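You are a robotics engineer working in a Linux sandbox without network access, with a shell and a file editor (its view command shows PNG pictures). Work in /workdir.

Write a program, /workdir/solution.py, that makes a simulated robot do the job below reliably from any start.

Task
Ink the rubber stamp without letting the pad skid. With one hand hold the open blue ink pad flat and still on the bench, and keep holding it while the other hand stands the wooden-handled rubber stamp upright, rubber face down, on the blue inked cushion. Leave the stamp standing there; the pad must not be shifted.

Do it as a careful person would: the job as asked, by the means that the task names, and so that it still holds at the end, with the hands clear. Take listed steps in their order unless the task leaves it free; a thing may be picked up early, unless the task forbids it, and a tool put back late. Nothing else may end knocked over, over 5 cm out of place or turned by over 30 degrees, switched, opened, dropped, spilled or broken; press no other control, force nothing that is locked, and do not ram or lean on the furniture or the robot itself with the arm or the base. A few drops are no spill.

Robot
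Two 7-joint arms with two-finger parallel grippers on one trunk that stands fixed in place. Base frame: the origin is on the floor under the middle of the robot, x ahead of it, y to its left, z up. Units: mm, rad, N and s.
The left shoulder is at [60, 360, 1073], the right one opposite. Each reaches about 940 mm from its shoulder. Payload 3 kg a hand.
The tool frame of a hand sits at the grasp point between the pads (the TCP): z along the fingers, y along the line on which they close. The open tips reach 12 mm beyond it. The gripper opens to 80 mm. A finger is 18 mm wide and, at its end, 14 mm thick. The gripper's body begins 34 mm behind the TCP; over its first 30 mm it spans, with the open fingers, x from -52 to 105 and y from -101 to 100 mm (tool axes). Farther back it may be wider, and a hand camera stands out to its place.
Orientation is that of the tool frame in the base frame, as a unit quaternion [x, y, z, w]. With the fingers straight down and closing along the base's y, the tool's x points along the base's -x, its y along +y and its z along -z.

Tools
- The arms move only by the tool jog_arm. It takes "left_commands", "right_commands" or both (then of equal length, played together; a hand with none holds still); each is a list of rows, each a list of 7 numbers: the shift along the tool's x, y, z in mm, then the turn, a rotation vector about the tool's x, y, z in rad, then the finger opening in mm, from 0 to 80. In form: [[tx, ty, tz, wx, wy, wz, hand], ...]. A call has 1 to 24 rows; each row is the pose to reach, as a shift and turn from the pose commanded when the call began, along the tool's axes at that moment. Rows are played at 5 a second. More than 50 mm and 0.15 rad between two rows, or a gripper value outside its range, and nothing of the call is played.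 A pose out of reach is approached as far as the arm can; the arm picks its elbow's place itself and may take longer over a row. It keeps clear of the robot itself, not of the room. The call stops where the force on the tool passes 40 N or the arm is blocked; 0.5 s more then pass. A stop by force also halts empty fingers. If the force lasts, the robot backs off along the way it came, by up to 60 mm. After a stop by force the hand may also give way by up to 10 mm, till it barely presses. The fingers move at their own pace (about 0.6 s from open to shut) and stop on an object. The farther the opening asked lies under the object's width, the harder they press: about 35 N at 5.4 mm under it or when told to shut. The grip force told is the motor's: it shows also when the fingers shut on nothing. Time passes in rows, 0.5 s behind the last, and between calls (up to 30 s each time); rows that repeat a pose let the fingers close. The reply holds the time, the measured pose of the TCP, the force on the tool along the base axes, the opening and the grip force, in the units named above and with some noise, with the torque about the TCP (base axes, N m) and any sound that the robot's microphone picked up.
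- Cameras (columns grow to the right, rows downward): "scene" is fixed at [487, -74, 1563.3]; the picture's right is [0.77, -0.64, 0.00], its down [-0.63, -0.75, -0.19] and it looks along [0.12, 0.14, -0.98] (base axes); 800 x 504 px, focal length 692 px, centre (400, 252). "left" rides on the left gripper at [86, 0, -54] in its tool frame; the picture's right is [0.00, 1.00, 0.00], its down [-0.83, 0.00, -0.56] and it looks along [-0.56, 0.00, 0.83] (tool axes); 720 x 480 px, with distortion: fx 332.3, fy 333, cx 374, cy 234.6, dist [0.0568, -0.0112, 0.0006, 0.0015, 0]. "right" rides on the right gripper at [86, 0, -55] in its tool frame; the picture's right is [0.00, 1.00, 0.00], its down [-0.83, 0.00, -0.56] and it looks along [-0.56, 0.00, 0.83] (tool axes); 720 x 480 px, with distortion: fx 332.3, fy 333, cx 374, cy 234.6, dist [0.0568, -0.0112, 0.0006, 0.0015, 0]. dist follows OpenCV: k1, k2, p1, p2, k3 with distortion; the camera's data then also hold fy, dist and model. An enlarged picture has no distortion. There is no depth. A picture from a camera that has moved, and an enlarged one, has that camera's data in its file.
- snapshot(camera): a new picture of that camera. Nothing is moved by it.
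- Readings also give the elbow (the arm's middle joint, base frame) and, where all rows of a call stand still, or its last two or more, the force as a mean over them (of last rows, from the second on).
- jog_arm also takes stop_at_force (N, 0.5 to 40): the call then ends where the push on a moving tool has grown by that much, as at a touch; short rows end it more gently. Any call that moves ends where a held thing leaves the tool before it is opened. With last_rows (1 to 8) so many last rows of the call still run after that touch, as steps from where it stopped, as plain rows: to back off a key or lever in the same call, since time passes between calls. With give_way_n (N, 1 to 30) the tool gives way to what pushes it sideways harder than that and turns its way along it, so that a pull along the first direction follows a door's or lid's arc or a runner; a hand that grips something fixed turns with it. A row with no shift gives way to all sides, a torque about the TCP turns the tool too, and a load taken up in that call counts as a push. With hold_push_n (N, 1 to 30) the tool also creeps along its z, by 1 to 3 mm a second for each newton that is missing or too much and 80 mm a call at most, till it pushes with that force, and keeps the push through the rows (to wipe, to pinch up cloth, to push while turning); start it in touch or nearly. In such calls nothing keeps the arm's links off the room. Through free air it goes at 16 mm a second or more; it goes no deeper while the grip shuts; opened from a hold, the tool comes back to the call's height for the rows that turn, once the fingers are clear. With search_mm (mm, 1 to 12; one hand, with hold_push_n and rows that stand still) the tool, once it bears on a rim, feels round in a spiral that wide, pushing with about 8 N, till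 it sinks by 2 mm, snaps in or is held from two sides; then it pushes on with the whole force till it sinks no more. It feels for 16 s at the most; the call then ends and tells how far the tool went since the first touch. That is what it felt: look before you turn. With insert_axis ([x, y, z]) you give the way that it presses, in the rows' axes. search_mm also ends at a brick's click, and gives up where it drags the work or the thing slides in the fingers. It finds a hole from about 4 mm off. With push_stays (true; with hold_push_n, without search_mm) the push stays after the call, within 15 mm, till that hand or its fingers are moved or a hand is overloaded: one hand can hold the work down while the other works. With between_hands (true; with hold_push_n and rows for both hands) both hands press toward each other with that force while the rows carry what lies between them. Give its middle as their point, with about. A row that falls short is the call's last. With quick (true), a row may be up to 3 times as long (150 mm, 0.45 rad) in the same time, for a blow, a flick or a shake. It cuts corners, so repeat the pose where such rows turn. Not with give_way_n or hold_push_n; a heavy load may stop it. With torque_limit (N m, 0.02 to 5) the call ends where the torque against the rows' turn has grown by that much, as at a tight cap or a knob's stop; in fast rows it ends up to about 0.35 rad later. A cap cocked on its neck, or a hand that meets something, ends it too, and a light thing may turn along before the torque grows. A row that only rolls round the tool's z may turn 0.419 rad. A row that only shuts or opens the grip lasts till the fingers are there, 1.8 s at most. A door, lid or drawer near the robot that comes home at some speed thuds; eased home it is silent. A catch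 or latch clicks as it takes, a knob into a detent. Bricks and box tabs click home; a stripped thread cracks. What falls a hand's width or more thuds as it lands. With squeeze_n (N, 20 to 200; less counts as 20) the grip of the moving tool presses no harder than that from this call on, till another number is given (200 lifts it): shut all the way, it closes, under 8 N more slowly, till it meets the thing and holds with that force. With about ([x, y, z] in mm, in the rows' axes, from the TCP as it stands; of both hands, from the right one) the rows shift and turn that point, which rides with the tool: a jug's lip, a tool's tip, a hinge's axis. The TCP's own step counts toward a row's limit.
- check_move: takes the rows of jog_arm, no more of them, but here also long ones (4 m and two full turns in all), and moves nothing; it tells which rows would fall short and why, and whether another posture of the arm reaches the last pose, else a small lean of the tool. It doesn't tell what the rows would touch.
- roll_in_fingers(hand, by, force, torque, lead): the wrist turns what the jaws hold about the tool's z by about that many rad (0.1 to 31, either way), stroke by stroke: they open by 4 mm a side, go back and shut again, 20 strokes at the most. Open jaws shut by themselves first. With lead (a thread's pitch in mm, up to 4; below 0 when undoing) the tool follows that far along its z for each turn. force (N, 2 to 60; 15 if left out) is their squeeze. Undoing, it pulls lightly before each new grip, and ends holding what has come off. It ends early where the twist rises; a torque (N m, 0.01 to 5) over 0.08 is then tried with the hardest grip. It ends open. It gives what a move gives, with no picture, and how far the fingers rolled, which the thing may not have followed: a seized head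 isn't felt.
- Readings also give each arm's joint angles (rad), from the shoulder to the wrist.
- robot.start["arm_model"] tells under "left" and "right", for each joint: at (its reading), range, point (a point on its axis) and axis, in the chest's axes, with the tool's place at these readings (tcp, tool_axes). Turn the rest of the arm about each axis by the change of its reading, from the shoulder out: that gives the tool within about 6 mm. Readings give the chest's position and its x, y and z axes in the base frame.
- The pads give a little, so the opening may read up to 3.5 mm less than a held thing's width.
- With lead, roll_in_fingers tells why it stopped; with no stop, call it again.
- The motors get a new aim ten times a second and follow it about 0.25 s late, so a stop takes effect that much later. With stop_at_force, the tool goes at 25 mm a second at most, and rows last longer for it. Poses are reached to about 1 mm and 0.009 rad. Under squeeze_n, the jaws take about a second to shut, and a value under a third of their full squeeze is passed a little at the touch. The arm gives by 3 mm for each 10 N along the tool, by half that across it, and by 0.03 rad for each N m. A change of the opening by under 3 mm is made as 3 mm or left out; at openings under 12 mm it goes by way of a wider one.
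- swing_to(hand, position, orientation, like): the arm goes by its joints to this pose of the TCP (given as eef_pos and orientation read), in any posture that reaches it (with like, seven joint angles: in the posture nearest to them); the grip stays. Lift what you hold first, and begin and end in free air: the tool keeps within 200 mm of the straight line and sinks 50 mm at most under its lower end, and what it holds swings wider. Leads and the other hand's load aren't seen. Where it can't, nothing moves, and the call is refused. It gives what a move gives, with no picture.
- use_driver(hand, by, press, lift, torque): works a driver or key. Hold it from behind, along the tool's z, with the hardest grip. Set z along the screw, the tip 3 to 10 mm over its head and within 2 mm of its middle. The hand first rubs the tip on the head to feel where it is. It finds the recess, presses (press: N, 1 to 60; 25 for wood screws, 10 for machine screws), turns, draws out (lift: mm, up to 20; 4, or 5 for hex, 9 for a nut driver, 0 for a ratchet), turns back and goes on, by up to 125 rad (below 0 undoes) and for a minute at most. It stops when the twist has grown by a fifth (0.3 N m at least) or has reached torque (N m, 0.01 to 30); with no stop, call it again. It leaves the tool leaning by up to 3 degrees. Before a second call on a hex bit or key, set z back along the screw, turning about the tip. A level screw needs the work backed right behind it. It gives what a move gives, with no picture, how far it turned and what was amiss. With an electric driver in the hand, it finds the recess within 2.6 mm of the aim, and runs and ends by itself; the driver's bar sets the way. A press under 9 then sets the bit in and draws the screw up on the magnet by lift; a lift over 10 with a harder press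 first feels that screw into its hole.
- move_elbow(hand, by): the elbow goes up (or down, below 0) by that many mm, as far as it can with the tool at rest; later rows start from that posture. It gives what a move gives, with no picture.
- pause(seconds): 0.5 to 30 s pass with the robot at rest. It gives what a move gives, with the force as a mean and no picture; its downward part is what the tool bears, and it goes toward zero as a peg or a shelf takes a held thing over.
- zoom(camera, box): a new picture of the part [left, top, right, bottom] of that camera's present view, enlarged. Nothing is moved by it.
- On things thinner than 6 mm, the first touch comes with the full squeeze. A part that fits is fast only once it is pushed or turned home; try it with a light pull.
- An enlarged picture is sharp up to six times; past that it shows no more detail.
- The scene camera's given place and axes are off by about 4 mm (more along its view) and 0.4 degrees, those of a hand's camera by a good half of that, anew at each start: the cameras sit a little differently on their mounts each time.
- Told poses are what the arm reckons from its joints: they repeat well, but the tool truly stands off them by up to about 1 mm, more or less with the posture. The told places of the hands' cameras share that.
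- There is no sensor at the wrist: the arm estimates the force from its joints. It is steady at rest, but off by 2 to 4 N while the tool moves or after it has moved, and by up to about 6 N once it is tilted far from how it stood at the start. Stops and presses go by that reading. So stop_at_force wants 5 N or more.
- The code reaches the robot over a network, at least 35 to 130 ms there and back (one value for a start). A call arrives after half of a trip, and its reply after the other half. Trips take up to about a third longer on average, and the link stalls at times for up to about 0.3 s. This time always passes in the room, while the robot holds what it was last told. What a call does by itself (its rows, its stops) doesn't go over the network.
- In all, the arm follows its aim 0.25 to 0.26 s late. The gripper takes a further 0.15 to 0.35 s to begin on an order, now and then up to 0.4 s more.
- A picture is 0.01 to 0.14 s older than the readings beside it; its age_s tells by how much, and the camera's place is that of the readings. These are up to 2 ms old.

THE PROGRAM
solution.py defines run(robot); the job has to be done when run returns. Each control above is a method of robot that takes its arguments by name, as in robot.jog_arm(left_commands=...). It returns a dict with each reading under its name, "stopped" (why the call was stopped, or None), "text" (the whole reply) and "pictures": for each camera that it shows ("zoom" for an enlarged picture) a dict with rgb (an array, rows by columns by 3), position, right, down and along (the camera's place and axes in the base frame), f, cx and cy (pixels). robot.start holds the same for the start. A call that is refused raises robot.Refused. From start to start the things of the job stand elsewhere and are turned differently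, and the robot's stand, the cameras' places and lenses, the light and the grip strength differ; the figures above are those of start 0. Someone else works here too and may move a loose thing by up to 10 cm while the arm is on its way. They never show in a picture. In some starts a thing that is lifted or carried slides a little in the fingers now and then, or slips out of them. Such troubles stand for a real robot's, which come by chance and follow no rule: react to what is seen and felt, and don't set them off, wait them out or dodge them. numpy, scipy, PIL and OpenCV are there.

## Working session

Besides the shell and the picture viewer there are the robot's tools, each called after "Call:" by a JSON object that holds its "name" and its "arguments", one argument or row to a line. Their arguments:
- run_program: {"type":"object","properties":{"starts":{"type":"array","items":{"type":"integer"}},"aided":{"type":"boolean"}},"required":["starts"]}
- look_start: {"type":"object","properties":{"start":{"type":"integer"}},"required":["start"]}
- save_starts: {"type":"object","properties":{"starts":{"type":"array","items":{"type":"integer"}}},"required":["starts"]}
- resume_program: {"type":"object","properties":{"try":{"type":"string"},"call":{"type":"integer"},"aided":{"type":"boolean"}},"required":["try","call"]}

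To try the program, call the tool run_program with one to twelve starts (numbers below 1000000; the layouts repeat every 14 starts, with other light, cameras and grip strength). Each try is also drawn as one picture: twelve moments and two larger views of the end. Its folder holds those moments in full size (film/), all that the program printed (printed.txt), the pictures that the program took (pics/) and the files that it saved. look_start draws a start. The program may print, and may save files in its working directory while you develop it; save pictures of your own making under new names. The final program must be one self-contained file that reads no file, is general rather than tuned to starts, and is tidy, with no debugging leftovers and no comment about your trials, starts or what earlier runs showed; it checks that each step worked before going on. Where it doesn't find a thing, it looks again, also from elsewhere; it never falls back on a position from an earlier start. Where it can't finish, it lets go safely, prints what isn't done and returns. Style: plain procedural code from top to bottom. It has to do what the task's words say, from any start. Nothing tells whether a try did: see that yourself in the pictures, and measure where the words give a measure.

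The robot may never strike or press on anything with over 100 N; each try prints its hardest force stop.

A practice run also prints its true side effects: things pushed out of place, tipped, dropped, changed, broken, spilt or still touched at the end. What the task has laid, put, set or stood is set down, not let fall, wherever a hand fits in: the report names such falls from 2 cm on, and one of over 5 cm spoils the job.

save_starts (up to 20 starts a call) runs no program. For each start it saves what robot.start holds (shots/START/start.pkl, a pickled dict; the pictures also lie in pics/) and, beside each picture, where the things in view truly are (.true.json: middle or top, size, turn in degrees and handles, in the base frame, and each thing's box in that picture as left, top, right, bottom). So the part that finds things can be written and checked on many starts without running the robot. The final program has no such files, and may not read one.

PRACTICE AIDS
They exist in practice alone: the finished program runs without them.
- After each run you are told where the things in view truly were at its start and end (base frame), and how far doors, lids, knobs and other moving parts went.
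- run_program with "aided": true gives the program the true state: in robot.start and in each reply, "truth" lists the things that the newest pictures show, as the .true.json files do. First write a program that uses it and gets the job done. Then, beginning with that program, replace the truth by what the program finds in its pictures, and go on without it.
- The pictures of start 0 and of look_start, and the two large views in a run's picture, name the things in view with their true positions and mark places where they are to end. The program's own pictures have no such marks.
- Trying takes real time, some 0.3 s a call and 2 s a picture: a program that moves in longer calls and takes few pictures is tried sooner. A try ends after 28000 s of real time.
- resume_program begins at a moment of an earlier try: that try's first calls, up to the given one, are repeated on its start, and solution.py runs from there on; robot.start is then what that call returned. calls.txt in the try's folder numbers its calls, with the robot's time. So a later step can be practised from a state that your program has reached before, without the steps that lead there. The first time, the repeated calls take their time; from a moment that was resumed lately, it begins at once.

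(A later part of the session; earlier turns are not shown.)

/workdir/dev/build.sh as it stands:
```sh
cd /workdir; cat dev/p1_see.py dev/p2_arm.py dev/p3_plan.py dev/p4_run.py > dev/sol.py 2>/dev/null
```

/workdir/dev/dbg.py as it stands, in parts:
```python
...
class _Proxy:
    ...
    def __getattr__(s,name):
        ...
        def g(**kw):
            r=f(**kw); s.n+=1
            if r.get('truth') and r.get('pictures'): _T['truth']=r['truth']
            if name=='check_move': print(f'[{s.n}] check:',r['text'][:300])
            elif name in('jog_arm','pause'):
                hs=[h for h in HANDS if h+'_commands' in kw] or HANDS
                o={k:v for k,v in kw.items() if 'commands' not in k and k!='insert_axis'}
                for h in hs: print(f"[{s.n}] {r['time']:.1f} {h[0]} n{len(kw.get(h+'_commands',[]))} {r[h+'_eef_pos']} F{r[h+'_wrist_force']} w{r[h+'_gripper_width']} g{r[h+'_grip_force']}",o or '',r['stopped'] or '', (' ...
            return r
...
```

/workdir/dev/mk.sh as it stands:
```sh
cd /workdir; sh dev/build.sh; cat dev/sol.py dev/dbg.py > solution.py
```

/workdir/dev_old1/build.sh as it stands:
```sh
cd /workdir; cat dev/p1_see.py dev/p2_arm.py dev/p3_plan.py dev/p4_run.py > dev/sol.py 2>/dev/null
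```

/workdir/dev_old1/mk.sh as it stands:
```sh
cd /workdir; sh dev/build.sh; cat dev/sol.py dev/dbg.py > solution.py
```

Call:
{"name": "run_program", "arguments": {
  "starts": [9,0],
  "aided": true
}}

```text
start 9: the program ran to its end; ended at 66 s after 37 calls; force stops 0; side effects: none; picture: runs/008_start9/film.png
truly, at the start (base frame, mm): ink pad middle [729.0, -18.0, 728.0], turned 107.0 degrees; rubber stamp middle [681.0, 209.0, 759.0], turned 120.0 degrees; ink pad top [764.0, -7.0, 734.0], turned 107.0 degrees; marker pen middle [800.0, -260.0, 729.0], turned 0.0 degrees; based vacuum jug middle [683.0, -498.0, 841.0], turned 78.0 degrees
truly, at the end (base frame, mm): ink pad middle [730.0, -18.0, 728.0], turned 107.0 degrees; rubber stamp middle [763.0, -4.0, 773.0], turned 110.0 degrees; ink pad top [764.0, -7.0, 734.0], turned 107.0 degrees; jug base middle [678.0, -522.0, 960.0], turned 78.0 degrees; based vacuum jug middle [683.0, -498.0, 841.0], turned 78.0 degrees; jug lid middle [679.0, -519.0, 729.0], turned to 0.0 degrees (shut 0.0, open 70.0)
truly, parts that move: jug lid turns from 0 (shut) to 70 (open) degrees: 0 at the start, 0 to 0 on the way, 0 at the end
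4] sight 1.00 err [-0.9 -1.3 -2.5] yaw 0.4
[15] 33.1 r n3 [687.1, -68.8, 780.6] F[-1.1, -2.0, 1.2] w79.9 g0.0    
    fit06 scene blue [763.   -8.3 717.9] yaw 108 tilt 0.0 c 0.94 moved [-0.1 -0.1  0. ] sight 1.00 err [-1.  -1.3 -2.1] yaw 0.6
[19] 36.0 r n3 [687.0, -68.8, 780.6] F[-1.2, -1.4, 0.8] w0.0 g19.7    
[20] 37.0 r n2 [687.3, -68.9, 757.6] F[-1.5, -1.1, 1.2] w0.0 g19.7    
[21] 39.6 r n14 [687.9, -69.9, 738.6] F[-1.2, -1.3, 1.1] w0.0 g18.9 {'stop_at_force': 5} stopped in row 10 (right hand): the force on the tool changed by as much as was asked; the commanded pose now lies on the row's line, as far along as the tool got  
[22] 41.9 r n8 [688.4, -69.6, 738.5] F[-1.8, -0.7, 7.8] w0.0 g19.8 {'hold_push_n': 8, 'push_stays': True}   
    fit07 left wood [702.2  96.1 750.4] yaw 107 tilt 2.5 c 0.82 moved [-1.1  0.3  1.8] err [-1.4 -1.2 -0.6] yaw -3 true tilt 1
[24] 44.6 l n8 [762.8, -6.9, 811.8] F[-0.5, -0.3, 0.8] w30.0 g28.8   | other F[-1.9, -0.6, 8.0] press 8 
    fit08 left blue [762.1  -7.5 718.4] yaw 107 tilt 0.0 c 0.89 moved [-0.9  0.8  0.5] sight 0.71 err [-1.9 -0.5 -1.6] yaw 0.1
    fit09 left wood [760.5  -9.  749.8] yaw 109 tilt 3.1 c 0.85 moved [-2.4 -1.2  1.3] err [-1.9 -1.  -0.2] yaw -1 true tilt 1
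[27] 46.5 l n1 [762.3, -7.2, 810.3] F[-1.3, 0.3, 0.5] w30.0 g28.2   | other F[-1.5, -0.9, 7.9] press 8 
    fit10 left blue [762.9  -7.1 718.9] yaw 107 tilt 0.0 c 0.89 moved [0.8 0.4 1. ] sight 0.70 err [-1.1 -0.1 -1.1] yaw -0.2
[29] 50.1 l n14 [762.8, -6.2, 795.3] F[-0.6, 0.2, -0.9] w30.0 g27.6 {'stop_at_force': 5} stopped in row 12 (left hand): the force on the tool changed by as much as was asked; the commanded pose now lies on the row's line, as far along as the tool got | other F[-1.6, -1.1, 7.5] press 8 
[30] 51.7 l n3 [762.7, -6.2, 795.5] F[-0.7, 0.0, -1.3] w55.9 g0.0   | other F[-1.5, -0.9, 7.7] press 8 
[31] 54.7 l n12 [706.4, 111.4, 903.9] F[-0.7, -0.1, 0.0] w55.9 g0.1   | other F[-1.2, -1.4, 7.5] press 8 
[32] 59.7 l n18 [429.8, 448.6, 1052.2] F[0.0, -1.6, -0.4] w79.9 g0.0   | other F[-1.9, -0.5, 8.0] press 8 
[33] 61.5 r n6 [687.8, -68.8, 859.5] F[-1.3, -1.5, 1.0] w0.0 g19.8    
[34] 65.2 r n14 [430.3, -450.1, 1050.6] F[-0.3, -0.3, 0.2] w79.9 g0.0    
    fit11 scene blue [763.4  -8.2 717.3] yaw 108 tilt 0.0 c 0.87 moved [ 0.5 -1.2 -0.5] sight 1.00 err [-0.6 -1.2 -2.7] yaw 0.6
    fit12 scene wood [762.5  -4.8 731.3] yaw 110 tilt 0.0 c 0.89 moved [-0.9  3.5  0. ] err [-0.5 -0.8 -2.7] yaw -0 true tilt 0
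The stamp stands on the cushion.

start 0: the program ran to its end; ended at 64 s after 37 calls; force stops 0; side effects: none; picture: runs/008_start0/film.png
truly, at the start (base frame, mm): ink pad middle [605.0, 35.0, 728.0], turned 11.0 degrees; rubber stamp middle [762.0, 11.0, 759.0], turned 49.0 degrees; ink pad top [612.0, -1.0, 734.0], turned 11.0 degrees; marker pen middle [750.0, -260.0, 729.0], turned 0.0 degrees; based vacuum jug middle [633.0, -498.0, 841.0], turned 78.0 degrees; jug lid middle [629.0, -519.0, 729.0], turned to 0.0 degrees (shut 0.0, open 70.0); socket wrench middle [950.0, 60.0, 756.0], turned -10.0 degrees
truly, at the end (base frame, mm): ink pad middle [606.0, 35.0, 728.0], turned 11.0 degrees; rubber stamp middle [614.0, -5.0, 773.0], turned -167.0 degrees; ink pad top [613.0, 0.0, 734.0], turned 11.0 degrees; jug base middle [628.0, -522.0, 960.0], turned 78.0 degrees; based vacuum jug middle [633.0, -498.0, 841.0], turned 78.0 degrees; jug lid middle [629.0, -519.0, 729.0], turned to 0.0 degrees (shut 0.0, open 70.0); socket wrench middle [638.0, -688.0, 756.0], turned -136.0 degrees
truly, parts that move: jug lid turns from 0 (shut) to 70 (open) degrees: 0 at the start, 0 to 0 on the way, 0 at the end
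1.4] yaw 0.5
[15] 32.7 l n3 [594.8, 91.9, 780.8] F[1.9, -0.7, 1.6] w80.0 g0.0    
    fit07 scene blue [613.7   2.9 718.4] yaw 11 tilt 0.0 c 0.94 moved [ 0.1 -0.1  1.3] sight 0.88 err [ 1.7  3.9 -1.6] yaw 0.4
[19] 35.5 l n3 [595.0, 92.5, 780.2] F[1.9, -1.1, 2.4] w0.0 g27.4    
[20] 36.5 l n2 [593.8, 91.0, 757.1] F[0.9, -1.5, 0.9] w0.0 g27.3    
[21] 38.9 l n14 [594.6, 92.2, 739.8] F[1.5, -1.6, 2.0] w0.0 g27.4 {'stop_at_force': 5} stopped in row 9 (left hand): the force on the tool changed by as much as was asked; the commanded pose now lies on the row's line, as far along as the tool got  
[22] 41.2 l n8 [594.9, 92.4, 739.6] F[-0.1, -1.1, 7.0] w0.0 g27.3 {'hold_push_n': 8, 'push_stays': True}   
    fit08 right wood [732.1  -0.  747.4] yaw -166 tilt 1.6 c 0.95 moved [-0.8 -2.6  0.2] err [-4.   1.3 -1.6] yaw -0 true tilt 0
[24] 43.9 r n8 [614.8, 1.6, 810.5] F[-0.6, -0.9, -1.6] w30.0 g35.7   | other F[-0.2, -1.2, 8.8] press 8 
    fit09 right blue [608.9  -0.  717.6] yaw 11 tilt 0.0 c 0.94 moved [-4.8 -3.   0.5] sight 0.70 err [-4.1 -0.  -2.4] yaw -0.1
    fit10 right wood [ 6.134e+02 -4.000e-01  7.471e+02] yaw -169 tilt 2.4 c 0.66 moved [-0.7 -2.6 -0.1] err [-3.2  0.8 -2. ] yaw -2 true tilt 1
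[27] 45.8 r n1 [608.9, -0.3, 809.9] F[-0.5, 0.3, -1.1] w30.0 g34.8   | other F[-0.2, 0.2, 8.3] press 8 
    fit11 right blue [ 6.092e+02 -3.000e-01  7.173e+02] yaw 11 tilt 0.0 c 0.93 moved [ 0.3 -0.2  0.2] sight 0.70 err [-3.8 -0.3 -2.7] yaw -0.3
[29] 48.9 r n14 [609.7, -1.3, 795.9] F[-2.5, 0.8, 2.4] w30.0 g35.1 {'stop_at_force': 5} stopped in row 10 (right hand): the force on the tool changed by as much as was asked; the commanded pose now lies on the row's line, as far along as the tool got | other F[0.7, -0.1, 8.6] press 8 
[30] 50.5 r n3 [610.2, -0.7, 796.0] F[-2.5, 0.3, 1.5] w56.0 g0.0   | other F[0.7, -0.2, 8.6] press 8 
[31] 53.5 r n12 [743.0, -9.5, 903.3] F[-0.2, -0.3, -0.6] w56.0 g0.0   | other F[1.1, -0.7, 8.5] press 8 
[32] 58.8 r n23 [430.3, -450.0, 1049.3] F[-1.7, 0.0, -0.4] w80.0 g0.2   | other F[1.4, -2.4, 7.9] press 8 
[33] 60.6 l n6 [595.2, 91.4, 861.5] F[1.5, -1.5, 0.6] w0.0 g27.2    
[34] 63.9 l n13 [430.9, 450.5, 1050.7] F[2.4, -1.6, 2.1] w80.0 g0.0    
    fit12 scene blue [614.    3.4 719. ] yaw 11 tilt 0.0 c 0.87 moved [4.8 3.7 1.9] sight 0.98 err [ 1.   3.4 -1. ] yaw -0.1
    fit13 scene wood [ 6.151e+02 -4.000e-01  7.330e+02] yaw -167 tilt 0.0 c 0.88 moved [ 1.1 -3.8  0. ] err [ 1.1  4.6 -1. ] yaw 0 true tilt 0
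The stamp stands on the cushion.
```

View /workdir/runs/008_start0/film.png

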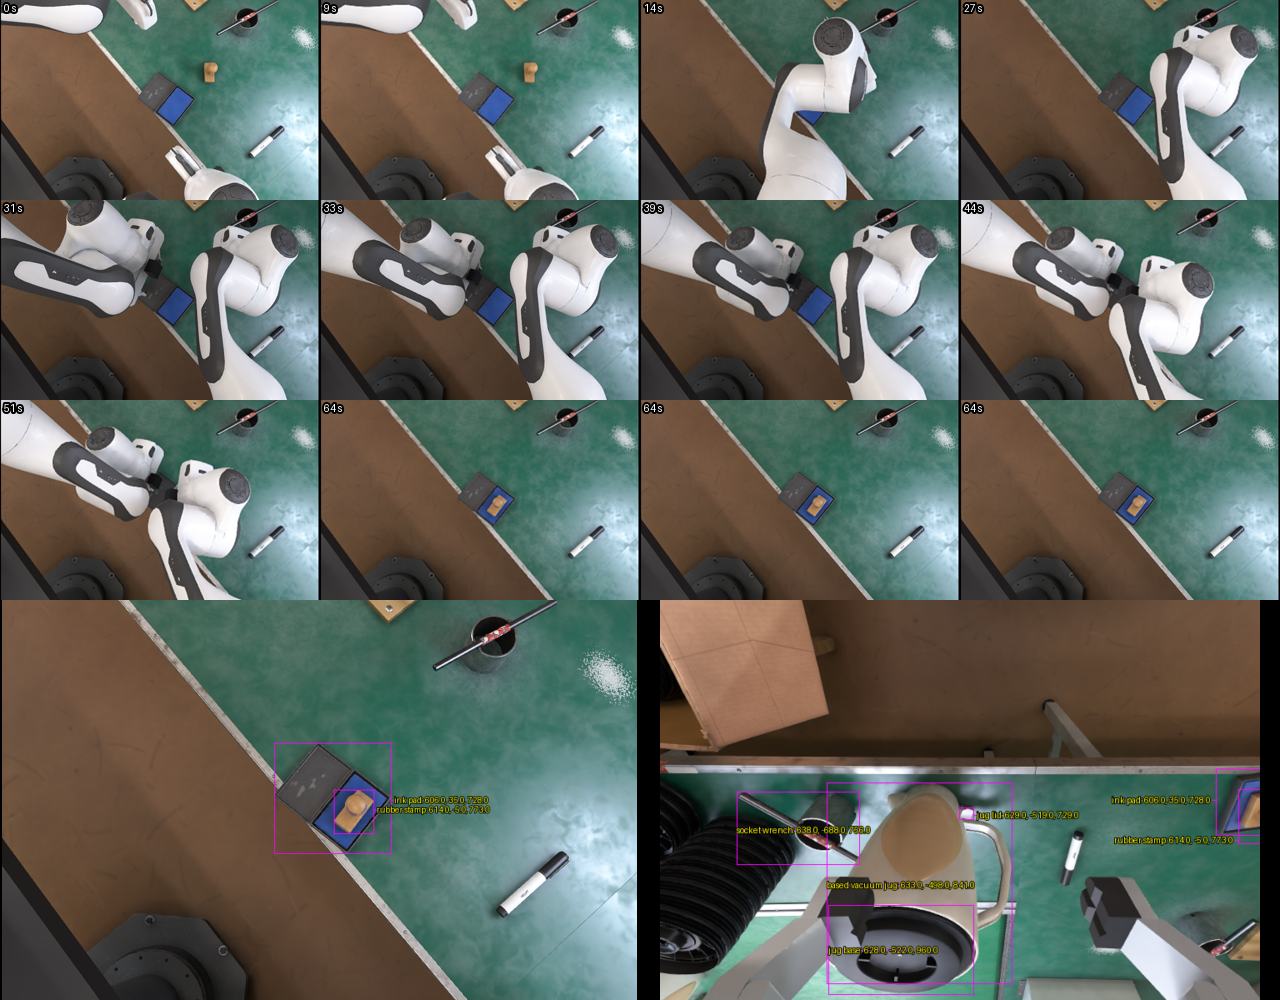

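```bash
cd /workdir && python3 - <<'E'
p=open('dev/dbg.py').read()
p=p.replace("_T={}\n","""_T={}
import builtins as _b
def print(*a):
    with open('log.txt','a') as f: _b.print(*a,file=f)
    s=str(a[0])
    if not s.startswith(('[','    fit','STATE','PLAN')): _b.print(*a)
np.set_printoptions(suppress=True)
""")
p=p.replace("r['stopped'] or ''","(r['stopped'] or '')[:75]")
open('dev/dbg.py','w').write(p)
E
sh dev/mk.sh
```

```text
(no output)
```

Call:
{"name": "run_program", "arguments": {
  "starts": [1,2,3,4,5,6,7,8,10,11,12,13],
  "aided": true
}}

```text
start 1: the program ran to its end; ended at 55 s after 37 calls; force stops 0; side effects: none; picture: runs/009_start1/film.png
truly, at the start (base frame, mm): ink pad middle [715.0, 26.0, 728.0], turned 88.0 degrees; rubber stamp middle [726.0, 158.0, 759.0], turned 64.0 degrees; ink pad top [751.0, 25.0, 734.0], turned 88.0 degrees; marker pen middle [850.0, -260.0, 729.0], turned 0.0 degrees; based vacuum jug middle [733.0, -498.0, 841.0], turned 78.0 degrees
truly, at the end (base frame, mm): ink pad middle [716.0, 27.0, 728.0], turned 88.0 degrees; rubber stamp middle [750.0, 26.0, 773.0], turned 90.0 degrees; ink pad top [752.0, 25.0, 734.0], turned 88.0 degrees; jug base middle [728.0, -522.0, 960.0], turned 78.0 degrees; based vacuum jug middle [733.0, -498.0, 841.0], turned 78.0 degrees; jug lid middle [729.0, -519.0, 729.0], turned to 0.0 degrees (shut 0.0, open 70.0)
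truly, parts that move: jug lid turns from 0 (shut) to 70 (open) degrees: 0 at the start, 0 to 0 on the way, 0 at the end
The stamp stands on the cushion.

start 2: the program ran to its end; ended at 56 s after 37 calls; force stops 0; side effects: none; picture: runs/009_start2/film.png
truly, at the start (base frame, mm): ink pad middle [790.0, -49.0, 728.0], turned -89.0 degrees; rubber stamp middle [706.0, 73.0, 759.0], turned -74.0 degrees; ink pad top [754.0, -50.0, 734.0], turned -89.0 degrees; marker pen middle [800.0, -310.0, 729.0], turned 0.0 degrees; based vacuum jug middle [683.0, -548.0, 841.0], turned 78.0 degrees
truly, at the end (base frame, mm): ink pad middle [792.0, -49.0, 728.0], turned -89.0 degrees; rubber stamp middle [753.0, -36.0, 773.0], turned -89.0 degrees; ink pad top [756.0, -49.0, 734.0], turned -89.0 degrees; jug base middle [678.0, -572.0, 960.0], turned 78.0 degrees; based vacuum jug middle [683.0, -548.0, 841.0], turned 78.0 degrees; jug lid middle [679.0, -569.0, 729.0], turned to 0.0 degrees (shut 0.0, open 70.0)
truly, parts that move: jug lid turns from 0 (shut) to 70 (open) degrees: 0 at the start, 0 to 0 on the way, 0 at the end
The stamp stands on the cushion.

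start 3: the program ran to its end; ended at 56 s after 37 calls; force stops 0; side effects: none; picture: runs/009_start3/film.png
truly, at the start (base frame, mm): ink pad middle [709.0, -118.0, 728.0], turned -64.0 degrees; rubber stamp middle [678.0, 46.0, 759.0], turned -131.0 degrees; ink pad top [676.0, -134.0, 734.0], turned -64.0 degrees; based vacuum jug middle [683.0, -548.0, 841.0], turned 78.0 degrees; marker pen middle [800.0, -310.0, 729.0], turned 0.0 degrees; jug lid middle [679.0, -569.0, 729.0], turned to 0.0 degrees (shut 0.0, open 70.0)
truly, at the end (base frame, mm): ink pad middle [709.0, -118.0, 728.0], turned -63.0 degrees; rubber stamp middle [677.0, -137.0, 773.0], turned -62.0 degrees; ink pad top [677.0, -134.0, 734.0], turned -63.0 degrees; jug base middle [678.0, -572.0, 960.0], turned 78.0 degrees; based vacuum jug middle [683.0, -548.0, 841.0], turned 78.0 degrees; jug lid middle [679.0, -569.0, 729.0], turned to 0.0 degrees (shut 0.0, open 70.0)
truly, parts that move: jug lid turns from 0 (shut) to 70 (open) degrees: 0 at the start, 0 to 0 on the way, 0 at the end
The stamp stands on the cushion.

start 4: the program ran to its end; ended at 65 s after 37 calls; force stops 0; side effects: none; picture: runs/009_start4/film.png
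truly, at the start (base frame, mm): ink pad middle [710.0, -72.0, 728.0], turned -23.0 degrees; rubber stamp middle [647.0, 147.0, 759.0], turned 170.0 degrees; ink pad top [696.0, -105.0, 734.0], turned -23.0 degrees; jug base middle [628.0, -522.0, 960.0], turned 78.0 degrees; based vacuum jug middle [633.0, -498.0, 841.0], turned 78.0 degrees; marker pen middle [750.0, -260.0, 729.0], turned 0.0 degrees; jug lid middle [629.0, -519.0, 729.0], turned to 0.0 degrees (shut 0.0, open 70.0)
truly, at the end (base frame, mm): ink pad middle [711.0, -72.0, 728.0], turned -23.0 degrees; rubber stamp middle [696.0, -112.0, 773.0], turned 159.0 degrees; ink pad top [697.0, -105.0, 734.0], turned -23.0 degrees; jug base middle [628.0, -522.0, 960.0], turned 78.0 degrees; based vacuum jug middle [633.0, -498.0, 841.0], turned 78.0 degrees; jug lid middle [629.0, -519.0, 729.0], turned to 0.0 degrees (shut 0.0, open 70.0); socket wrench middle [638.0, -688.0, 756.0], turned -136.0 degrees
truly, parts that move: jug lid turns from 0 (shut) to 70 (open) degrees: 0 at the start, 0 to 0 on the way, 0 at the end
The stamp stands on the cushion.

start 5: the program ran to its end; ended at 220 s after 126 calls; force stops 0; side effects: none; picture: runs/009_start5/film.png
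truly, at the start (base frame, mm): ink pad middle [770.0, -71.0, 728.0], turned 114.0 degrees; rubber stamp middle [760.0, 218.0, 759.0], turned 158.0 degrees; ink pad top [803.0, -57.0, 734.0], turned 114.0 degrees; jug base middle [678.0, -572.0, 960.0], turned 78.0 degrees; based vacuum jug middle [683.0, -548.0, 841.0], turned 78.0 degrees; marker pen middle [800.0, -310.0, 729.0], turned 0.0 degrees; jug lid middle [679.0, -569.0, 729.0], turned to 0.0 degrees (shut 0.0, open 70.0)
truly, at the end (base frame, mm): ink pad middle [827.0, -48.0, 728.0], turned 99.0 degrees; rubber stamp middle [660.0, -31.0, 759.0], turned 117.0 degrees; ink pad top [863.0, -42.0, 734.0], turned 99.0 degrees; jug base middle [678.0, -572.0, 960.0], turned 78.0 degrees; marker pen middle [800.0, -310.0, 729.0], turned 0.0 degrees; socket wrench middle [1000.0, 10.0, 756.0], turned -10.0 degrees; based vacuum jug middle [683.0, -548.0, 841.0], turned 78.0 degrees; jug lid middle [679.0, -569.0, 729.0], turned to 0.0 degrees (shut 0.0, open 70.0)
truly, parts that move: jug lid turns from 0 (shut) to 70 (open) degrees: 0 at the start, 0 to 0 on the way, 0 at the end
Beginning anew: the pad isn't where it was

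start 6: the program ran to its end; ended at 77 s after 52 calls; force stops 0; side effects: none; picture: runs/009_start6/film.png
truly, at the start (base frame, mm): ink pad middle [680.0, -55.0, 728.0], turned 85.0 degrees; rubber stamp middle [832.0, 172.0, 759.0], turned 108.0 degrees; ink pad top [716.0, -58.0, 734.0], turned 85.0 degrees; based vacuum jug middle [683.0, -448.0, 841.0], turned 78.0 degrees; marker pen middle [800.0, -210.0, 729.0], turned 0.0 degrees; jug lid middle [679.0, -469.0, 729.0], turned to 0.0 degrees (shut 0.0, open 70.0)
truly, at the end (base frame, mm): ink pad middle [701.0, 6.0, 728.0], turned 85.0 degrees; rubber stamp middle [736.0, 15.0, 773.0], turned 88.0 degrees; ink pad top [737.0, 3.0, 734.0], turned 85.0 degrees; jug base middle [678.0, -472.0, 960.0], turned 78.0 degrees; based vacuum jug middle [683.0, -448.0, 841.0], turned 78.0 degrees; jug lid middle [679.0, -469.0, 729.0], turned to 0.0 degrees (shut 0.0, open 70.0); socket wrench middle [688.0, -638.0, 756.0], turned -136.0 degrees
truly, parts that move: jug lid turns from 0 (shut) to 70 (open) degrees: 0 at the start, 0 to 0 on the way, 0 at the end; jug lid turns from 0 (shut) to 70 (open) degrees: 0 at the start, 0 to 0 on the way, 0 at the end; jug lid turns from 0 (shut) to 70 (open) degrees: 0 at the start, 0 to 0 on the way, 0 at the end
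Beginning anew: the pad isn't where it was
The stamp stands on the cushion.

start 7: the program ran to its end; ended at 232 s after 162 calls; force stops 0; side effects: stamp is still touched; picture: runs/009_start7/film.png
truly, at the start (base frame, mm): ink pad middle [735.0, 54.0, 728.0], turned -137.0 degrees; rubber stamp middle [665.0, 294.0, 759.0], turned -148.0 degrees; ink pad top [710.0, 80.0, 734.0], turned -137.0 degrees; marker pen middle [800.0, -260.0, 729.0], turned 0.0 degrees; based vacuum jug middle [683.0, -498.0, 841.0], turned 78.0 degrees; jug lid middle [679.0, -519.0, 729.0], turned to 0.0 degrees (shut 0.0, open 70.0)
truly, at the end (base frame, mm): ink pad middle [811.0, 108.0, 728.0], turned -147.0 degrees; rubber stamp middle [696.0, 201.0, 789.0], turned -150.0 degrees; ink pad top [792.0, 138.0, 734.0], turned -147.0 degrees; jug base middle [678.0, -522.0, 960.0], turned 78.0 degrees; based vacuum jug middle [683.0, -498.0, 841.0], turned 78.0 degrees; socket wrench middle [1000.0, 60.0, 756.0], turned -10.0 degrees; jug lid middle [679.0, -519.0, 729.0], turned to 0.0 degrees (shut 0.0, open 70.0)
truly, parts that move: jug lid turns from 0 (shut) to 70 (open) degrees: 0 at the start, 0 to 0 on the way, 0 at the end
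Beginning anew: the pad isn't where it was
Beginning anew: the fingers didn't meet the pad's lid
Beginning anew: the fingers didn't meet the pad's lid
Beginning anew: the fingers didn't meet the pad's lid
Beginning anew: the fingers didn't meet the pad's lid
Beginning anew: the fingers didn't meet the pad's lid
Beginning anew: the fingers didn't meet the pad's lid
Beginning anew: the fingers didn't meet the pad's lid

start 8: the program ran to its end; ended at 62 s after 37 calls; force stops 0; side effects: none; picture: runs/009_start8/film.png
truly, at the start (base frame, mm): ink pad middle [837.0, -14.0, 728.0], turned 21.0 degrees; rubber stamp middle [748.0, 164.0, 759.0], turned 130.0 degrees; ink pad top [850.0, -48.0, 734.0], turned 21.0 degrees; jug base middle [728.0, -522.0, 960.0], turned 78.0 degrees; based vacuum jug middle [733.0, -498.0, 841.0], turned 78.0 degrees
truly, at the end (base frame, mm): ink pad middle [838.0, -14.0, 728.0], turned 21.0 degrees; rubber stamp middle [842.0, -56.0, 773.0], turned -157.0 degrees; ink pad top [851.0, -48.0, 734.0], turned 21.0 degrees; jug base middle [728.0, -522.0, 960.0], turned 78.0 degrees; based vacuum jug middle [733.0, -498.0, 841.0], turned 78.0 degrees; jug lid middle [729.0, -519.0, 729.0], turned to 0.0 degrees (shut 0.0, open 70.0)
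truly, parts that move: jug lid turns from 0 (shut) to 70 (open) degrees: 0 at the start, 0 to 0 on the way, 0 at the end
The stamp stands on the cushion.

start 10: the program ran to its end; ended at 60 s after 37 calls; force stops 0; side effects: none; picture: runs/009_start10/film.png
truly, at the start (base frame, mm): ink pad middle [731.0, 178.0, 728.0], turned -93.0 degrees; rubber stamp middle [596.0, 242.0, 759.0], turned -70.0 degrees; ink pad top [695.0, 180.0, 734.0], turned -93.0 degrees; marker pen middle [750.0, -210.0, 729.0], turned 0.0 degrees; socket wrench middle [950.0, 110.0, 756.0], turned -10.0 degrees
truly, at the end (base frame, mm): ink pad middle [732.0, 178.0, 728.0], turned -93.0 degrees; rubber stamp middle [690.0, 164.0, 773.0], turned -93.0 degrees; ink pad top [696.0, 180.0, 734.0], turned -93.0 degrees; jug base middle [628.0, -472.0, 960.0], turned 78.0 degrees; based vacuum jug middle [633.0, -448.0, 841.0], turned 78.0 degrees; jug lid middle [629.0, -469.0, 729.0], turned to 0.0 degrees (shut 0.0, open 70.0); socket wrench middle [638.0, -638.0, 756.0], turned -136.0 degrees
truly, parts that move: jug lid turns from 0 (shut) to 70 (open) degrees: 0 at the start, 0 to 0 on the way, 0 at the end
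The stamp stands on the cushion.

start 11: the program ran to its end; ended at 48 s after 33 calls; force stops 0; side effects: stamp tipped; picture: runs/009_start11/film.png
truly, at the start (base frame, mm): ink pad middle [646.0, -117.0, 728.0], turned 104.0 degrees; rubber stamp middle [739.0, 348.0, 759.0], turned -138.0 degrees; ink pad top [681.0, -109.0, 734.0], turned 104.0 degrees; marker pen middle [750.0, -260.0, 729.0], turned 0.0 degrees; based vacuum jug middle [633.0, -498.0, 841.0], turned 78.0 degrees; jug lid middle [629.0, -519.0, 729.0], turned to 0.0 degrees (shut 0.0, open 70.0)
truly, at the end (base frame, mm): ink pad middle [646.0, -117.0, 728.0], turned 104.0 degrees; rubber stamp middle [736.0, 87.0, 736.0], turned 118.0 degrees; ink pad top [681.0, -109.0, 734.0], turned 104.0 degrees; jug base middle [628.0, -522.0, 960.0], turned 78.0 degrees; based vacuum jug middle [633.0, -498.0, 841.0], turned 78.0 degrees; jug lid middle [629.0, -519.0, 729.0], turned to 0.0 degrees (shut 0.0, open 70.0); socket wrench middle [638.0, -688.0, 756.0], turned -136.0 degrees
truly, parts that move: jug lid turns from 0 (shut) to 70 (open) degrees: 0 at the start, 0 to 0 on the way, 0 at the end
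Beginning anew: the stamp isn't between the fingers
solution.py:419: UserWarning: Gimbal lock detected. Setting third angle to zero since it is not possible to uniquely determine all angles.
  joints, cost = solve_arm(job["arms"][hand], positions, rots)
solution.py:567: UserWarning: Gimbal lock detected. Setting third angle to zero since it is not possible to uniquely determine all angles.
  for pick_cost, place, rot in cheapest(zip(judge_picks(job, hand), GRASP_PLACES, GRASP_ROTS), 5):

start 12: the program ran to its end; ended at 87 s after 52 calls; force stops 0; side effects: none; picture: runs/009_start12/film.png
truly, at the start (base frame, mm): ink pad middle [792.0, -76.0, 728.0], turned 86.0 degrees; rubber stamp middle [619.0, 197.0, 759.0], turned 3.0 degrees; ink pad top [828.0, -78.0, 734.0], turned 86.0 degrees; jug base middle [628.0, -522.0, 960.0], turned 78.0 degrees; marker pen middle [750.0, -260.0, 729.0], turned 0.0 degrees; based vacuum jug middle [633.0, -498.0, 841.0], turned 78.0 degrees; jug lid middle [629.0, -519.0, 729.0], turned to 0.0 degrees (shut 0.0, open 70.0)
truly, at the end (base frame, mm): ink pad middle [815.0, -123.0, 728.0], turned 81.0 degrees; rubber stamp middle [853.0, -134.0, 773.0], turned 82.0 degrees; ink pad top [851.0, -128.0, 734.0], turned 81.0 degrees; jug base middle [628.0, -522.0, 960.0], turned 78.0 degrees; based vacuum jug middle [633.0, -498.0, 841.0], turned 78.0 degrees; jug lid middle [629.0, -519.0, 729.0], turned to 0.0 degrees (shut 0.0, open 70.0); socket wrench middle [638.0, -688.0, 756.0], turned -136.0 degrees
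truly, parts that move: jug lid turns from 0 (shut) to 70 (open) degrees: 0 at the start, 0 to 0 on the way, 0 at the end; stop button slides from 0 (shut) to 4 (open) mm: -0 at the start, -0 to -0 on the way, -0 at the end
Beginning anew: the pad isn't where it was
The stamp stands on the cushion.

start 13: the program ran to its end; ended at 90 s after 58 calls; force stops 0; side effects: none; picture: runs/009_start13/film.png
truly, at the start (base frame, mm): ink pad middle [714.0, -38.0, 728.0], turned 34.0 degrees; rubber stamp middle [725.0, 104.0, 759.0], turned 11.0 degrees; ink pad top [735.0, -68.0, 734.0], turned 34.0 degrees; based vacuum jug middle [733.0, -498.0, 841.0], turned 78.0 degrees; jug lid middle [729.0, -519.0, 729.0], turned to 0.0 degrees (shut 0.0, open 70.0); marker pen middle [850.0, -260.0, 729.0], turned 0.0 degrees
truly, at the end (base frame, mm): ink pad middle [715.0, -38.0, 728.0], turned 35.0 degrees; rubber stamp middle [736.0, -70.0, 773.0], turned 33.0 degrees; ink pad top [735.0, -68.0, 734.0], turned 35.0 degrees; jug base middle [728.0, -522.0, 960.0], turned 78.0 degrees; based vacuum jug middle [733.0, -498.0, 841.0], turned 78.0 degrees; jug lid middle [729.0, -519.0, 729.0], turned to 0.0 degrees (shut 0.0, open 70.0)
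truly, parts that move: jug lid turns from 0 (shut) to 70 (open) degrees: 0 at the start, 0 to 0 on the way, 0 at the end
Beginning anew: the fingers didn't meet the pad's lid
The stamp stands on the cushion.
```

```bash
cd /workdir; head -48 runs/009_start7/log.txt | cut -c1-200; echo; grep -n -B6 -A3 "Beginning" runs/009_start13/log.txt | cut -c1-200; echo; grep -E "STATE|PLAN|Begin|check" runs/009_start5/log.txt | cut -c1-250; echo; head -32 runs/009_start11/log.txt | cut -c1-220
```

```text
    fit01  blue [705.1  76.7 716.4] yaw 43 tilt 0.0 c 0.95 moved [0.1 0.2 0.9] sight 0.98 err [-4.9 -3.3 -3.6] yaw 0.0
    fit02  blue [714.7  70.5 706.4] yaw 43 tilt 0.0 c 0.96 moved [-0.1  0.2  0.3] sight 0.67 err [  4.7  -9.5 -13.6] yaw -0.2
    fit03  blue [708.8  85.3 720.4] yaw 43 tilt 0.0 c 0.95 moved [-0.1 -0.4  0.3] sight 0.69 err [-1.2  5.3  0.4] yaw 0.2
[1] check: every row is in reach
STATE pad [705.  77. 716.] -137 stamp [665. 291. 716.] tilt 0 carrier None
PLAN left cost 34 pick [-74.  20.] set [-62.  20.] hold [103.  24.] [35. 90. 18.] goal [ 0.  0. 14.] aside [  0. 120.   0.] bench 716.4
[2] 12.0 r n10 [430.5, -449.9, 1049.4] F[0.3, 1.2, -0.1] w79.9 g0.2    
[3] 15.8 l n16 [660.7, 304.2, 843.2] F[1.5, -0.6, 1.9] w79.9 g0.1    
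    fit04 left wood [663.2 291.1 714.6] yaw 32 tilt 0.0 c 0.92 moved [-1.6 -0.2 -1.7] err [-1.8 -2.9 -5.4] yaw 0 true tilt 0
[5] 19.4 l n7 [663.5, 292.0, 777.5] F[1.3, 0.8, 1.2] w79.9 g0.1 {'stop_at_force': 9}   
    fit05 left wood [662.5 290.6 713.9] yaw 34 tilt 0.0 c 0.86 moved [-0.6 -0.5 -0.7] err [-2.5 -3.4 -6.1] yaw 2 true tilt 0
[7] 20.5 l n1 [661.5, 291.6, 777.8] F[2.4, 0.1, 1.6] w79.9 g0.1 {'stop_at_force': 9}   
[8] 22.3 l n3 [661.6, 291.5, 777.8] F[2.4, -0.1, 2.1] w30.0 g30.1    
[9] 23.9 l n4 [661.7, 291.0, 806.9] F[1.6, 0.2, -1.8] w30.0 g29.9    
[10] 25.5 l n5 [704.8, 198.4, 807.5] F[-0.2, 1.6, 1.3] w30.0 g29.7    
[11] 30.7 r n19 [739.1, -13.6, 857.9] F[0.6, 0.1, -1.0] w79.9 g0.0    
    fit06 scene blue [704.9  76.6 715.6] yaw -137 tilt 0.0 c 0.94 moved [-0.2 -0.   1.6] sight 0.94 err [-5.1 -3.4 -4.4] yaw -0.4
[15] 32.7 r n3 [740.3, -13.9, 776.4] F[1.1, 1.3, -0.5] w79.9 g0.0    
    fit07 scene blue [725.8  90.8 714.3] yaw -142 tilt 0.0 c 0.40 moved [20.9 14.2  0.4] sight 0.94 err [-41.2 -31.2  -5.7] yaw 1.5
[19] 36.0 r n6 [739.4, -12.7, 900.7] F[1.2, -1.1, -0.2] w79.9 g0.0    
[20] 40.6 r n19 [428.7, -449.5, 1050.5] F[-0.5, 1.4, 0.4] w79.9 g0.0    
Beginning anew: the pad isn't where it was
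    fit08 scene blue [787.7 137.8 715.3] yaw 36 tilt 0.0 c 0.95 moved [-0.1  0.1  1.3] sight 0.97 err [-4.3 -3.2 -4.7] yaw 0.1
    fit09 left blue [792.9 134.9 711.6] yaw 35 tilt 0.0 c 0.83 moved [-2.5 -4.8 -2.3] sight 0.45 err [ 0.9 -6.1 -8.4] yaw -1.2
[24] check: every row is in reach
STATE pad [793. 135. 714.] -145 stamp [705. 196. 714.] tilt 0 carrier left
PLAN left cost 117 pick [-62.  20.] set [-70.  20.] hold [230. -40.] [40. 88. 18.] goal [ 0.  0. 14.] aside [-104.   60.    0.] bench 713.9
[25] 46.0 l n2 [688.3, 196.3, 806.7] F[0.7, 1.0, 0.9] w30.0 g30.1    
[26] 51.5 r n24 [658.5, -156.5, 934.1] F[-1.5, 0.2, 1.8] w79.9 g0.2    
[27] 55.5 r n16 [810.6, 39.6, 856.7] F[-0.2, 0.1, 0.6] w79.9 g0.0    
    fit10 scene blue [787.8 137.5 714.1] yaw -144 tilt 0.0 c 0.95 moved [-5.1  2.6  0.2] sight 0.97 err [-4.2 -3.5 -5.9] yaw -0.1
[31] 57.5 r n3 [805.9, 42.8, 777.2] F[1.6, -0.8, 0.0] w79.9 g0.0    
    fit11 scene blue [787.8 137.6 714.7] yaw -144 tilt 0.0 c 0.95 moved [-0.   0.1  0.7] sight 0.97 err [-4.2 -3.4 -5.3] yaw 0.1
[35] 60.2 r n3 [806.3, 42.2, 777.0] F[0.2, -0.1, 0.1] w0.0 g23.5    
[36] 61.2 r n2 [806.3, 43.0, 754.2] F[-0.1, 0.1, 0.0] w0.0 g23.5    
[37] 63.6 r n14 [807.6, 42.9, 739.7] F[0.4, -0.8, 1.3] w0.0 g23.6 {'stop_at_force': 5} stopped in row 9 (right hand): the force on the tool changed by as much as   
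[38] 65.0 r n14 [807.0, 42.9, 739.8] F[0.3, -0.2, 1.4] w0.0 g23.0 {'stop_at_force': 5} stopped in row 4 (right hand): the force on the tool changed by as much as   
[39] 66.3 r n14 [807.2, 42.7, 739.8] F[0.4, -0.5, 1.9] w0.0 g22.9 {'stop_at_force': 5} stopped in row 4 (right hand): the force on the tool changed by as much as   
[40] 68.1 r n6 [806.3, 42.3, 863.4] F[-0.8, -0.6, -1.2] w0.0 g23.7    
[41] 73.5 r n24 [579.1, -252.3, 975.6] F[0.4, 0.5, -0.9] w79.9 g0.1    
[42] 77.3 r n16 [430.7, -449.7, 1051.3] F[0.9, -0.1, -0.7] w79.9 g0.1    
Beginning anew: the fingers didn't meet the pad's lid
    fit12 scene blue [786.9 137.5 715.7] yaw 36 tilt 0.0 c 0.95 moved [-0.2  0.3  1.8] sight 0.97 err [-5.1 -3.5 -4.3] yaw 0.1
    fit13 left blue [792.3 134.3 711.7] yaw 35 tilt 0.0 c 0.80 moved [ 2.  -2.  -2.2] sight 0.44 err [ 0.3 -6.7 -8.3] yaw -0.6
[46] check: every row is in reach
STATE pad [792. 134. 714.] -145 stamp [689. 195. 714.] tilt 0 carrier left
PLAN left cost 119 pick [-70.  20.] set [-70.  20.] hold [-115.  -40.] [40. 90. 18.] goal [ 0.  0. 14.] aside [-104.   60.    0.] bench 713.9
[47] 81.8 l n1 [687.7, 195.4, 807.5] F[2.4, 0.3, 0.5] w30.0 g30.1    

20-[20] 37.1 l n2 [689.8, 10.8, 755.5] F[-0.3, -2.1, 2.5] w0.0 g29.9    
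21-[21] 39.4 l n14 [689.6, 10.7, 739.3] F[-0.1, -1.4, 1.6] w0.0 g30.1 {'stop_at_force': 5} stopped in row 9 (left hand): the force on the tool changed by as much as w  
22-[22] 41.0 l n14 [689.3, 11.5, 739.3] F[-0.2, -1.5, 1.5] w0.0 g30.1 {'stop_at_force': 5} stopped in row 4 (left hand): the force on the tool changed by as much as w  
23-[23] 42.4 l n14 [689.4, 11.5, 739.3] F[-0.2, -1.5, 1.3] w0.0 g30.3 {'stop_at_force': 5} stopped in row 4 (left hand): the force on the tool changed by as much as w  
24-[24] 44.2 l n6 [689.3, 10.5, 863.1] F[1.6, -2.2, 0.5] w0.0 g30.1    
25-[25] 48.7 l n16 [430.4, 448.6, 1050.6] F[0.5, 0.1, -0.4] w79.5 g0.0    
26:Beginning anew: the fingers didn't meet the pad's lid
27-    fit07 scene blue [740.4 -63.8 716.2] yaw 35 tilt 0.0 c 0.95 moved [-0.2 -0.   0.7] sight 0.96 err [ 5.4  4.2 -3.8] yaw -0.1
28-    fit08 left blue [729.8 -66.2 715.3] yaw 34 tilt 0.0 c 0.92 moved [-0.2 -0.3 -0.2] sight 0.46 err [-5.2  1.8 -4.7] yaw -0.6
29-    fit09 right blue [733.5 -64.2 715.1] yaw 34 tilt 0.0 c 0.93 moved [ 0.5  2.2 -0.4] sight 0.43 err [-1.5  3.8 -4.9] yaw -1.0

[1] check: every row is in reach
STATE pad [803. -61. 715.] 113 stamp [760. 216. 715.] tilt 0 carrier None
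PLAN left cost 63 pick [-22.  30.] set [-67.  30.] hold [53. 24.] [-35.  90.  18.] goal [10.  0. 14.] aside [  0. 120.   0.] bench 714.7
Beginning anew: the pad isn't where it was
STATE pad [862. -46. 718.] 99 stamp [799.  69. 718.] tilt 0 carrier left
PLAN none
STATE pad [862. -46. 718.] 99 stamp [656. -35. 718.] tilt 0 carrier None
PLAN none
STATE pad [861. -46. 720.] 99 stamp [ 657. -126.  720.] tilt 0 carrier None
PLAN none
STATE pad [862. -46. 719.] 99 stamp [658. -34. 719.] tilt 0 carrier None
PLAN none
STATE pad [862. -47. 716.] 99 stamp [ 655. -124.  716.] tilt 0 carrier None
PLAN none
STATE pad [862. -47. 716.] 99 stamp [658. -27. 716.] tilt 0 carrier None
PLAN none
STATE pad [861. -46. 720.] 99 stamp [658.  60. 720.] tilt 0 carrier None
PLAN none

    fit01  blue [ 679.6 -107.2  732.6] yaw 104 tilt 0.0 c 0.92 moved [0.  0.5 2.2] sight 0.97 err [-1.4  1.8 12.6] yaw -0.3
    fit02  blue [ 683.6 -109.   718.6] yaw 104 tilt 0.0 c 0.95 moved [ 0.3  0.2 -0.4] sight 0.77 err [ 2.6  0.  -1.4] yaw -0.2
[1] check: every row is in reach
STATE pad [ 680. -107.  726.] 104 stamp [738. 350. 726.] tilt 0 carrier None
PLAN left cost 50 pick [-2. 20.] set [-121.   20.] hold [29. 15.] [-34.  89.  17.] goal [ 0.  0. 14.] aside [  0. 120.   0.] bench 725.6
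[2] 10.4 r n9 [429.2, -450.0, 1049.6] F[0.2, 1.0, 0.6] w79.9 g0.0    
[3] 12.6 l n8 [724.3, 350.7, 853.3] F[1.0, -2.5, -0.3] w79.9 g0.1    
    fit03 left wood [739.  347.2 716.4] yaw 41 tilt 0.0 c 0.89 moved [ 1.2 -2.3 -9.2] err [ 0.  -0.8 -3.6] yaw -1 true tilt 0
[5] 16.4 l n8 [737.9, 347.0, 779.1] F[-1.0, -0.8, 1.4] w79.9 g0.0 {'stop_at_force': 9}   
    fit04 left wood [738.6 347.3 718.7] yaw 41 tilt 0.0 c 0.71 moved [-0.4  0.1  2.4] err [-0.4 -0.7 -1.3] yaw -1 true tilt 0
[7] 17.5 l n1 [738.1, 347.0, 781.9] F[-1.0, -0.3, 0.0] w79.9 g0.0 {'stop_at_force': 9}   
[8] 19.5 l n3 [737.9, 347.2, 781.6] F[-1.1, -0.2, 0.2] w29.9 g36.3    
[9] 20.9 l n4 [737.4, 347.4, 811.6] F[0.2, -1.3, -1.3] w29.6 g35.9    
[10] 25.0 l n18 [682.9, 21.5, 813.0] F[2.2, -0.8, -1.4] w0.0 g28.2  stopped in row 18 (left hand): the held thing left the tool; the commanded   
Beginning anew: the stamp isn't between the fingers
[11] 26.8 l n6 [682.9, 21.5, 937.9] F[1.7, -3.4, -2.7] w0.0 g27.3    
[12] 31.6 l n21 [429.2, 449.6, 1049.8] F[1.4, -4.1, -2.8] w79.6 g0.0    
    fit05 scene blue [ 679.9 -109.2  724.4] yaw 104 tilt 0.0 c 0.92 moved [-0.1  1.4  5.7] sight 0.97 err [-1.1 -0.2  4.4] yaw -0.5
    fit06 left blue [687.2 -71.1 724.3] yaw 149 tilt 0.0 c 0.27 moved [-0.1 -2.6  5.6] sight 0.37 err [ 6.2 37.9  4.3] yaw 44.9
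    fit07 right blue [ 684.9 -107.1  719.4] yaw 104 tilt 0.0 c 0.93 moved [-0.8 -0.9  0.7] sight 0.61 err [ 3.9  1.9 -0.6] yaw -0.4
STATE pad [ 680. -109.  719.] 104 stamp [700.  69. 735.] tilt 90 carrier None
PLAN none
    fit08 scene blue [ 679.9 -109.2  724. ] yaw 104 tilt 0.0 c 0.92 moved [-0.2  1.4  5.3] sight 0.97 err [-1.1 -0.2  4. ] yaw -0.3
    fit09 left blue [687.1 -70.8 725. ] yaw 150 tilt 0.0 c 0.27 moved [-0.1 -2.7  6.2] sight 0.37 err [ 6.1 38.2  5. ] yaw 45.6
    fit10 right blue [ 684.6 -107.2  719.6] yaw 103 tilt 0.0 c 0.93 moved [-0.7 -0.8  0.9] sight 0.61 err [ 3.6  1.8 -0.4] yaw -0.7
STATE pad [ 680. -109.  719.] 104 stamp [700.  69. 735.] tilt 90 carrier None
PLAN none
    fit11 scene blue [ 679.9 -108.9  724.9] yaw 104 tilt 0.0 c 0.92 moved [-0.2  1.6  6.2] sight 0.97 err [-1.1  0.1  4.9] yaw -0.4
    fit12 left blue [687.  -70.8 725.1] yaw 149 tilt 0.0 c 0.27 moved [-0.2 -2.6  6.4] sight 0.37 err [ 6.  38.2  5.1] yaw 45.4
    fit13 right blue [ 684.7 -107.2  719.6] yaw 103 tilt 0.0 c 0.93 moved [-0.9 -0.8  0.9] sight 0.61 err [ 3.7  1.8 -0.4] yaw -0.6
STATE pad [ 680. -109.  719.] 104 stamp [700.  69. 735.] tilt 90 carrier None
PLAN none
```

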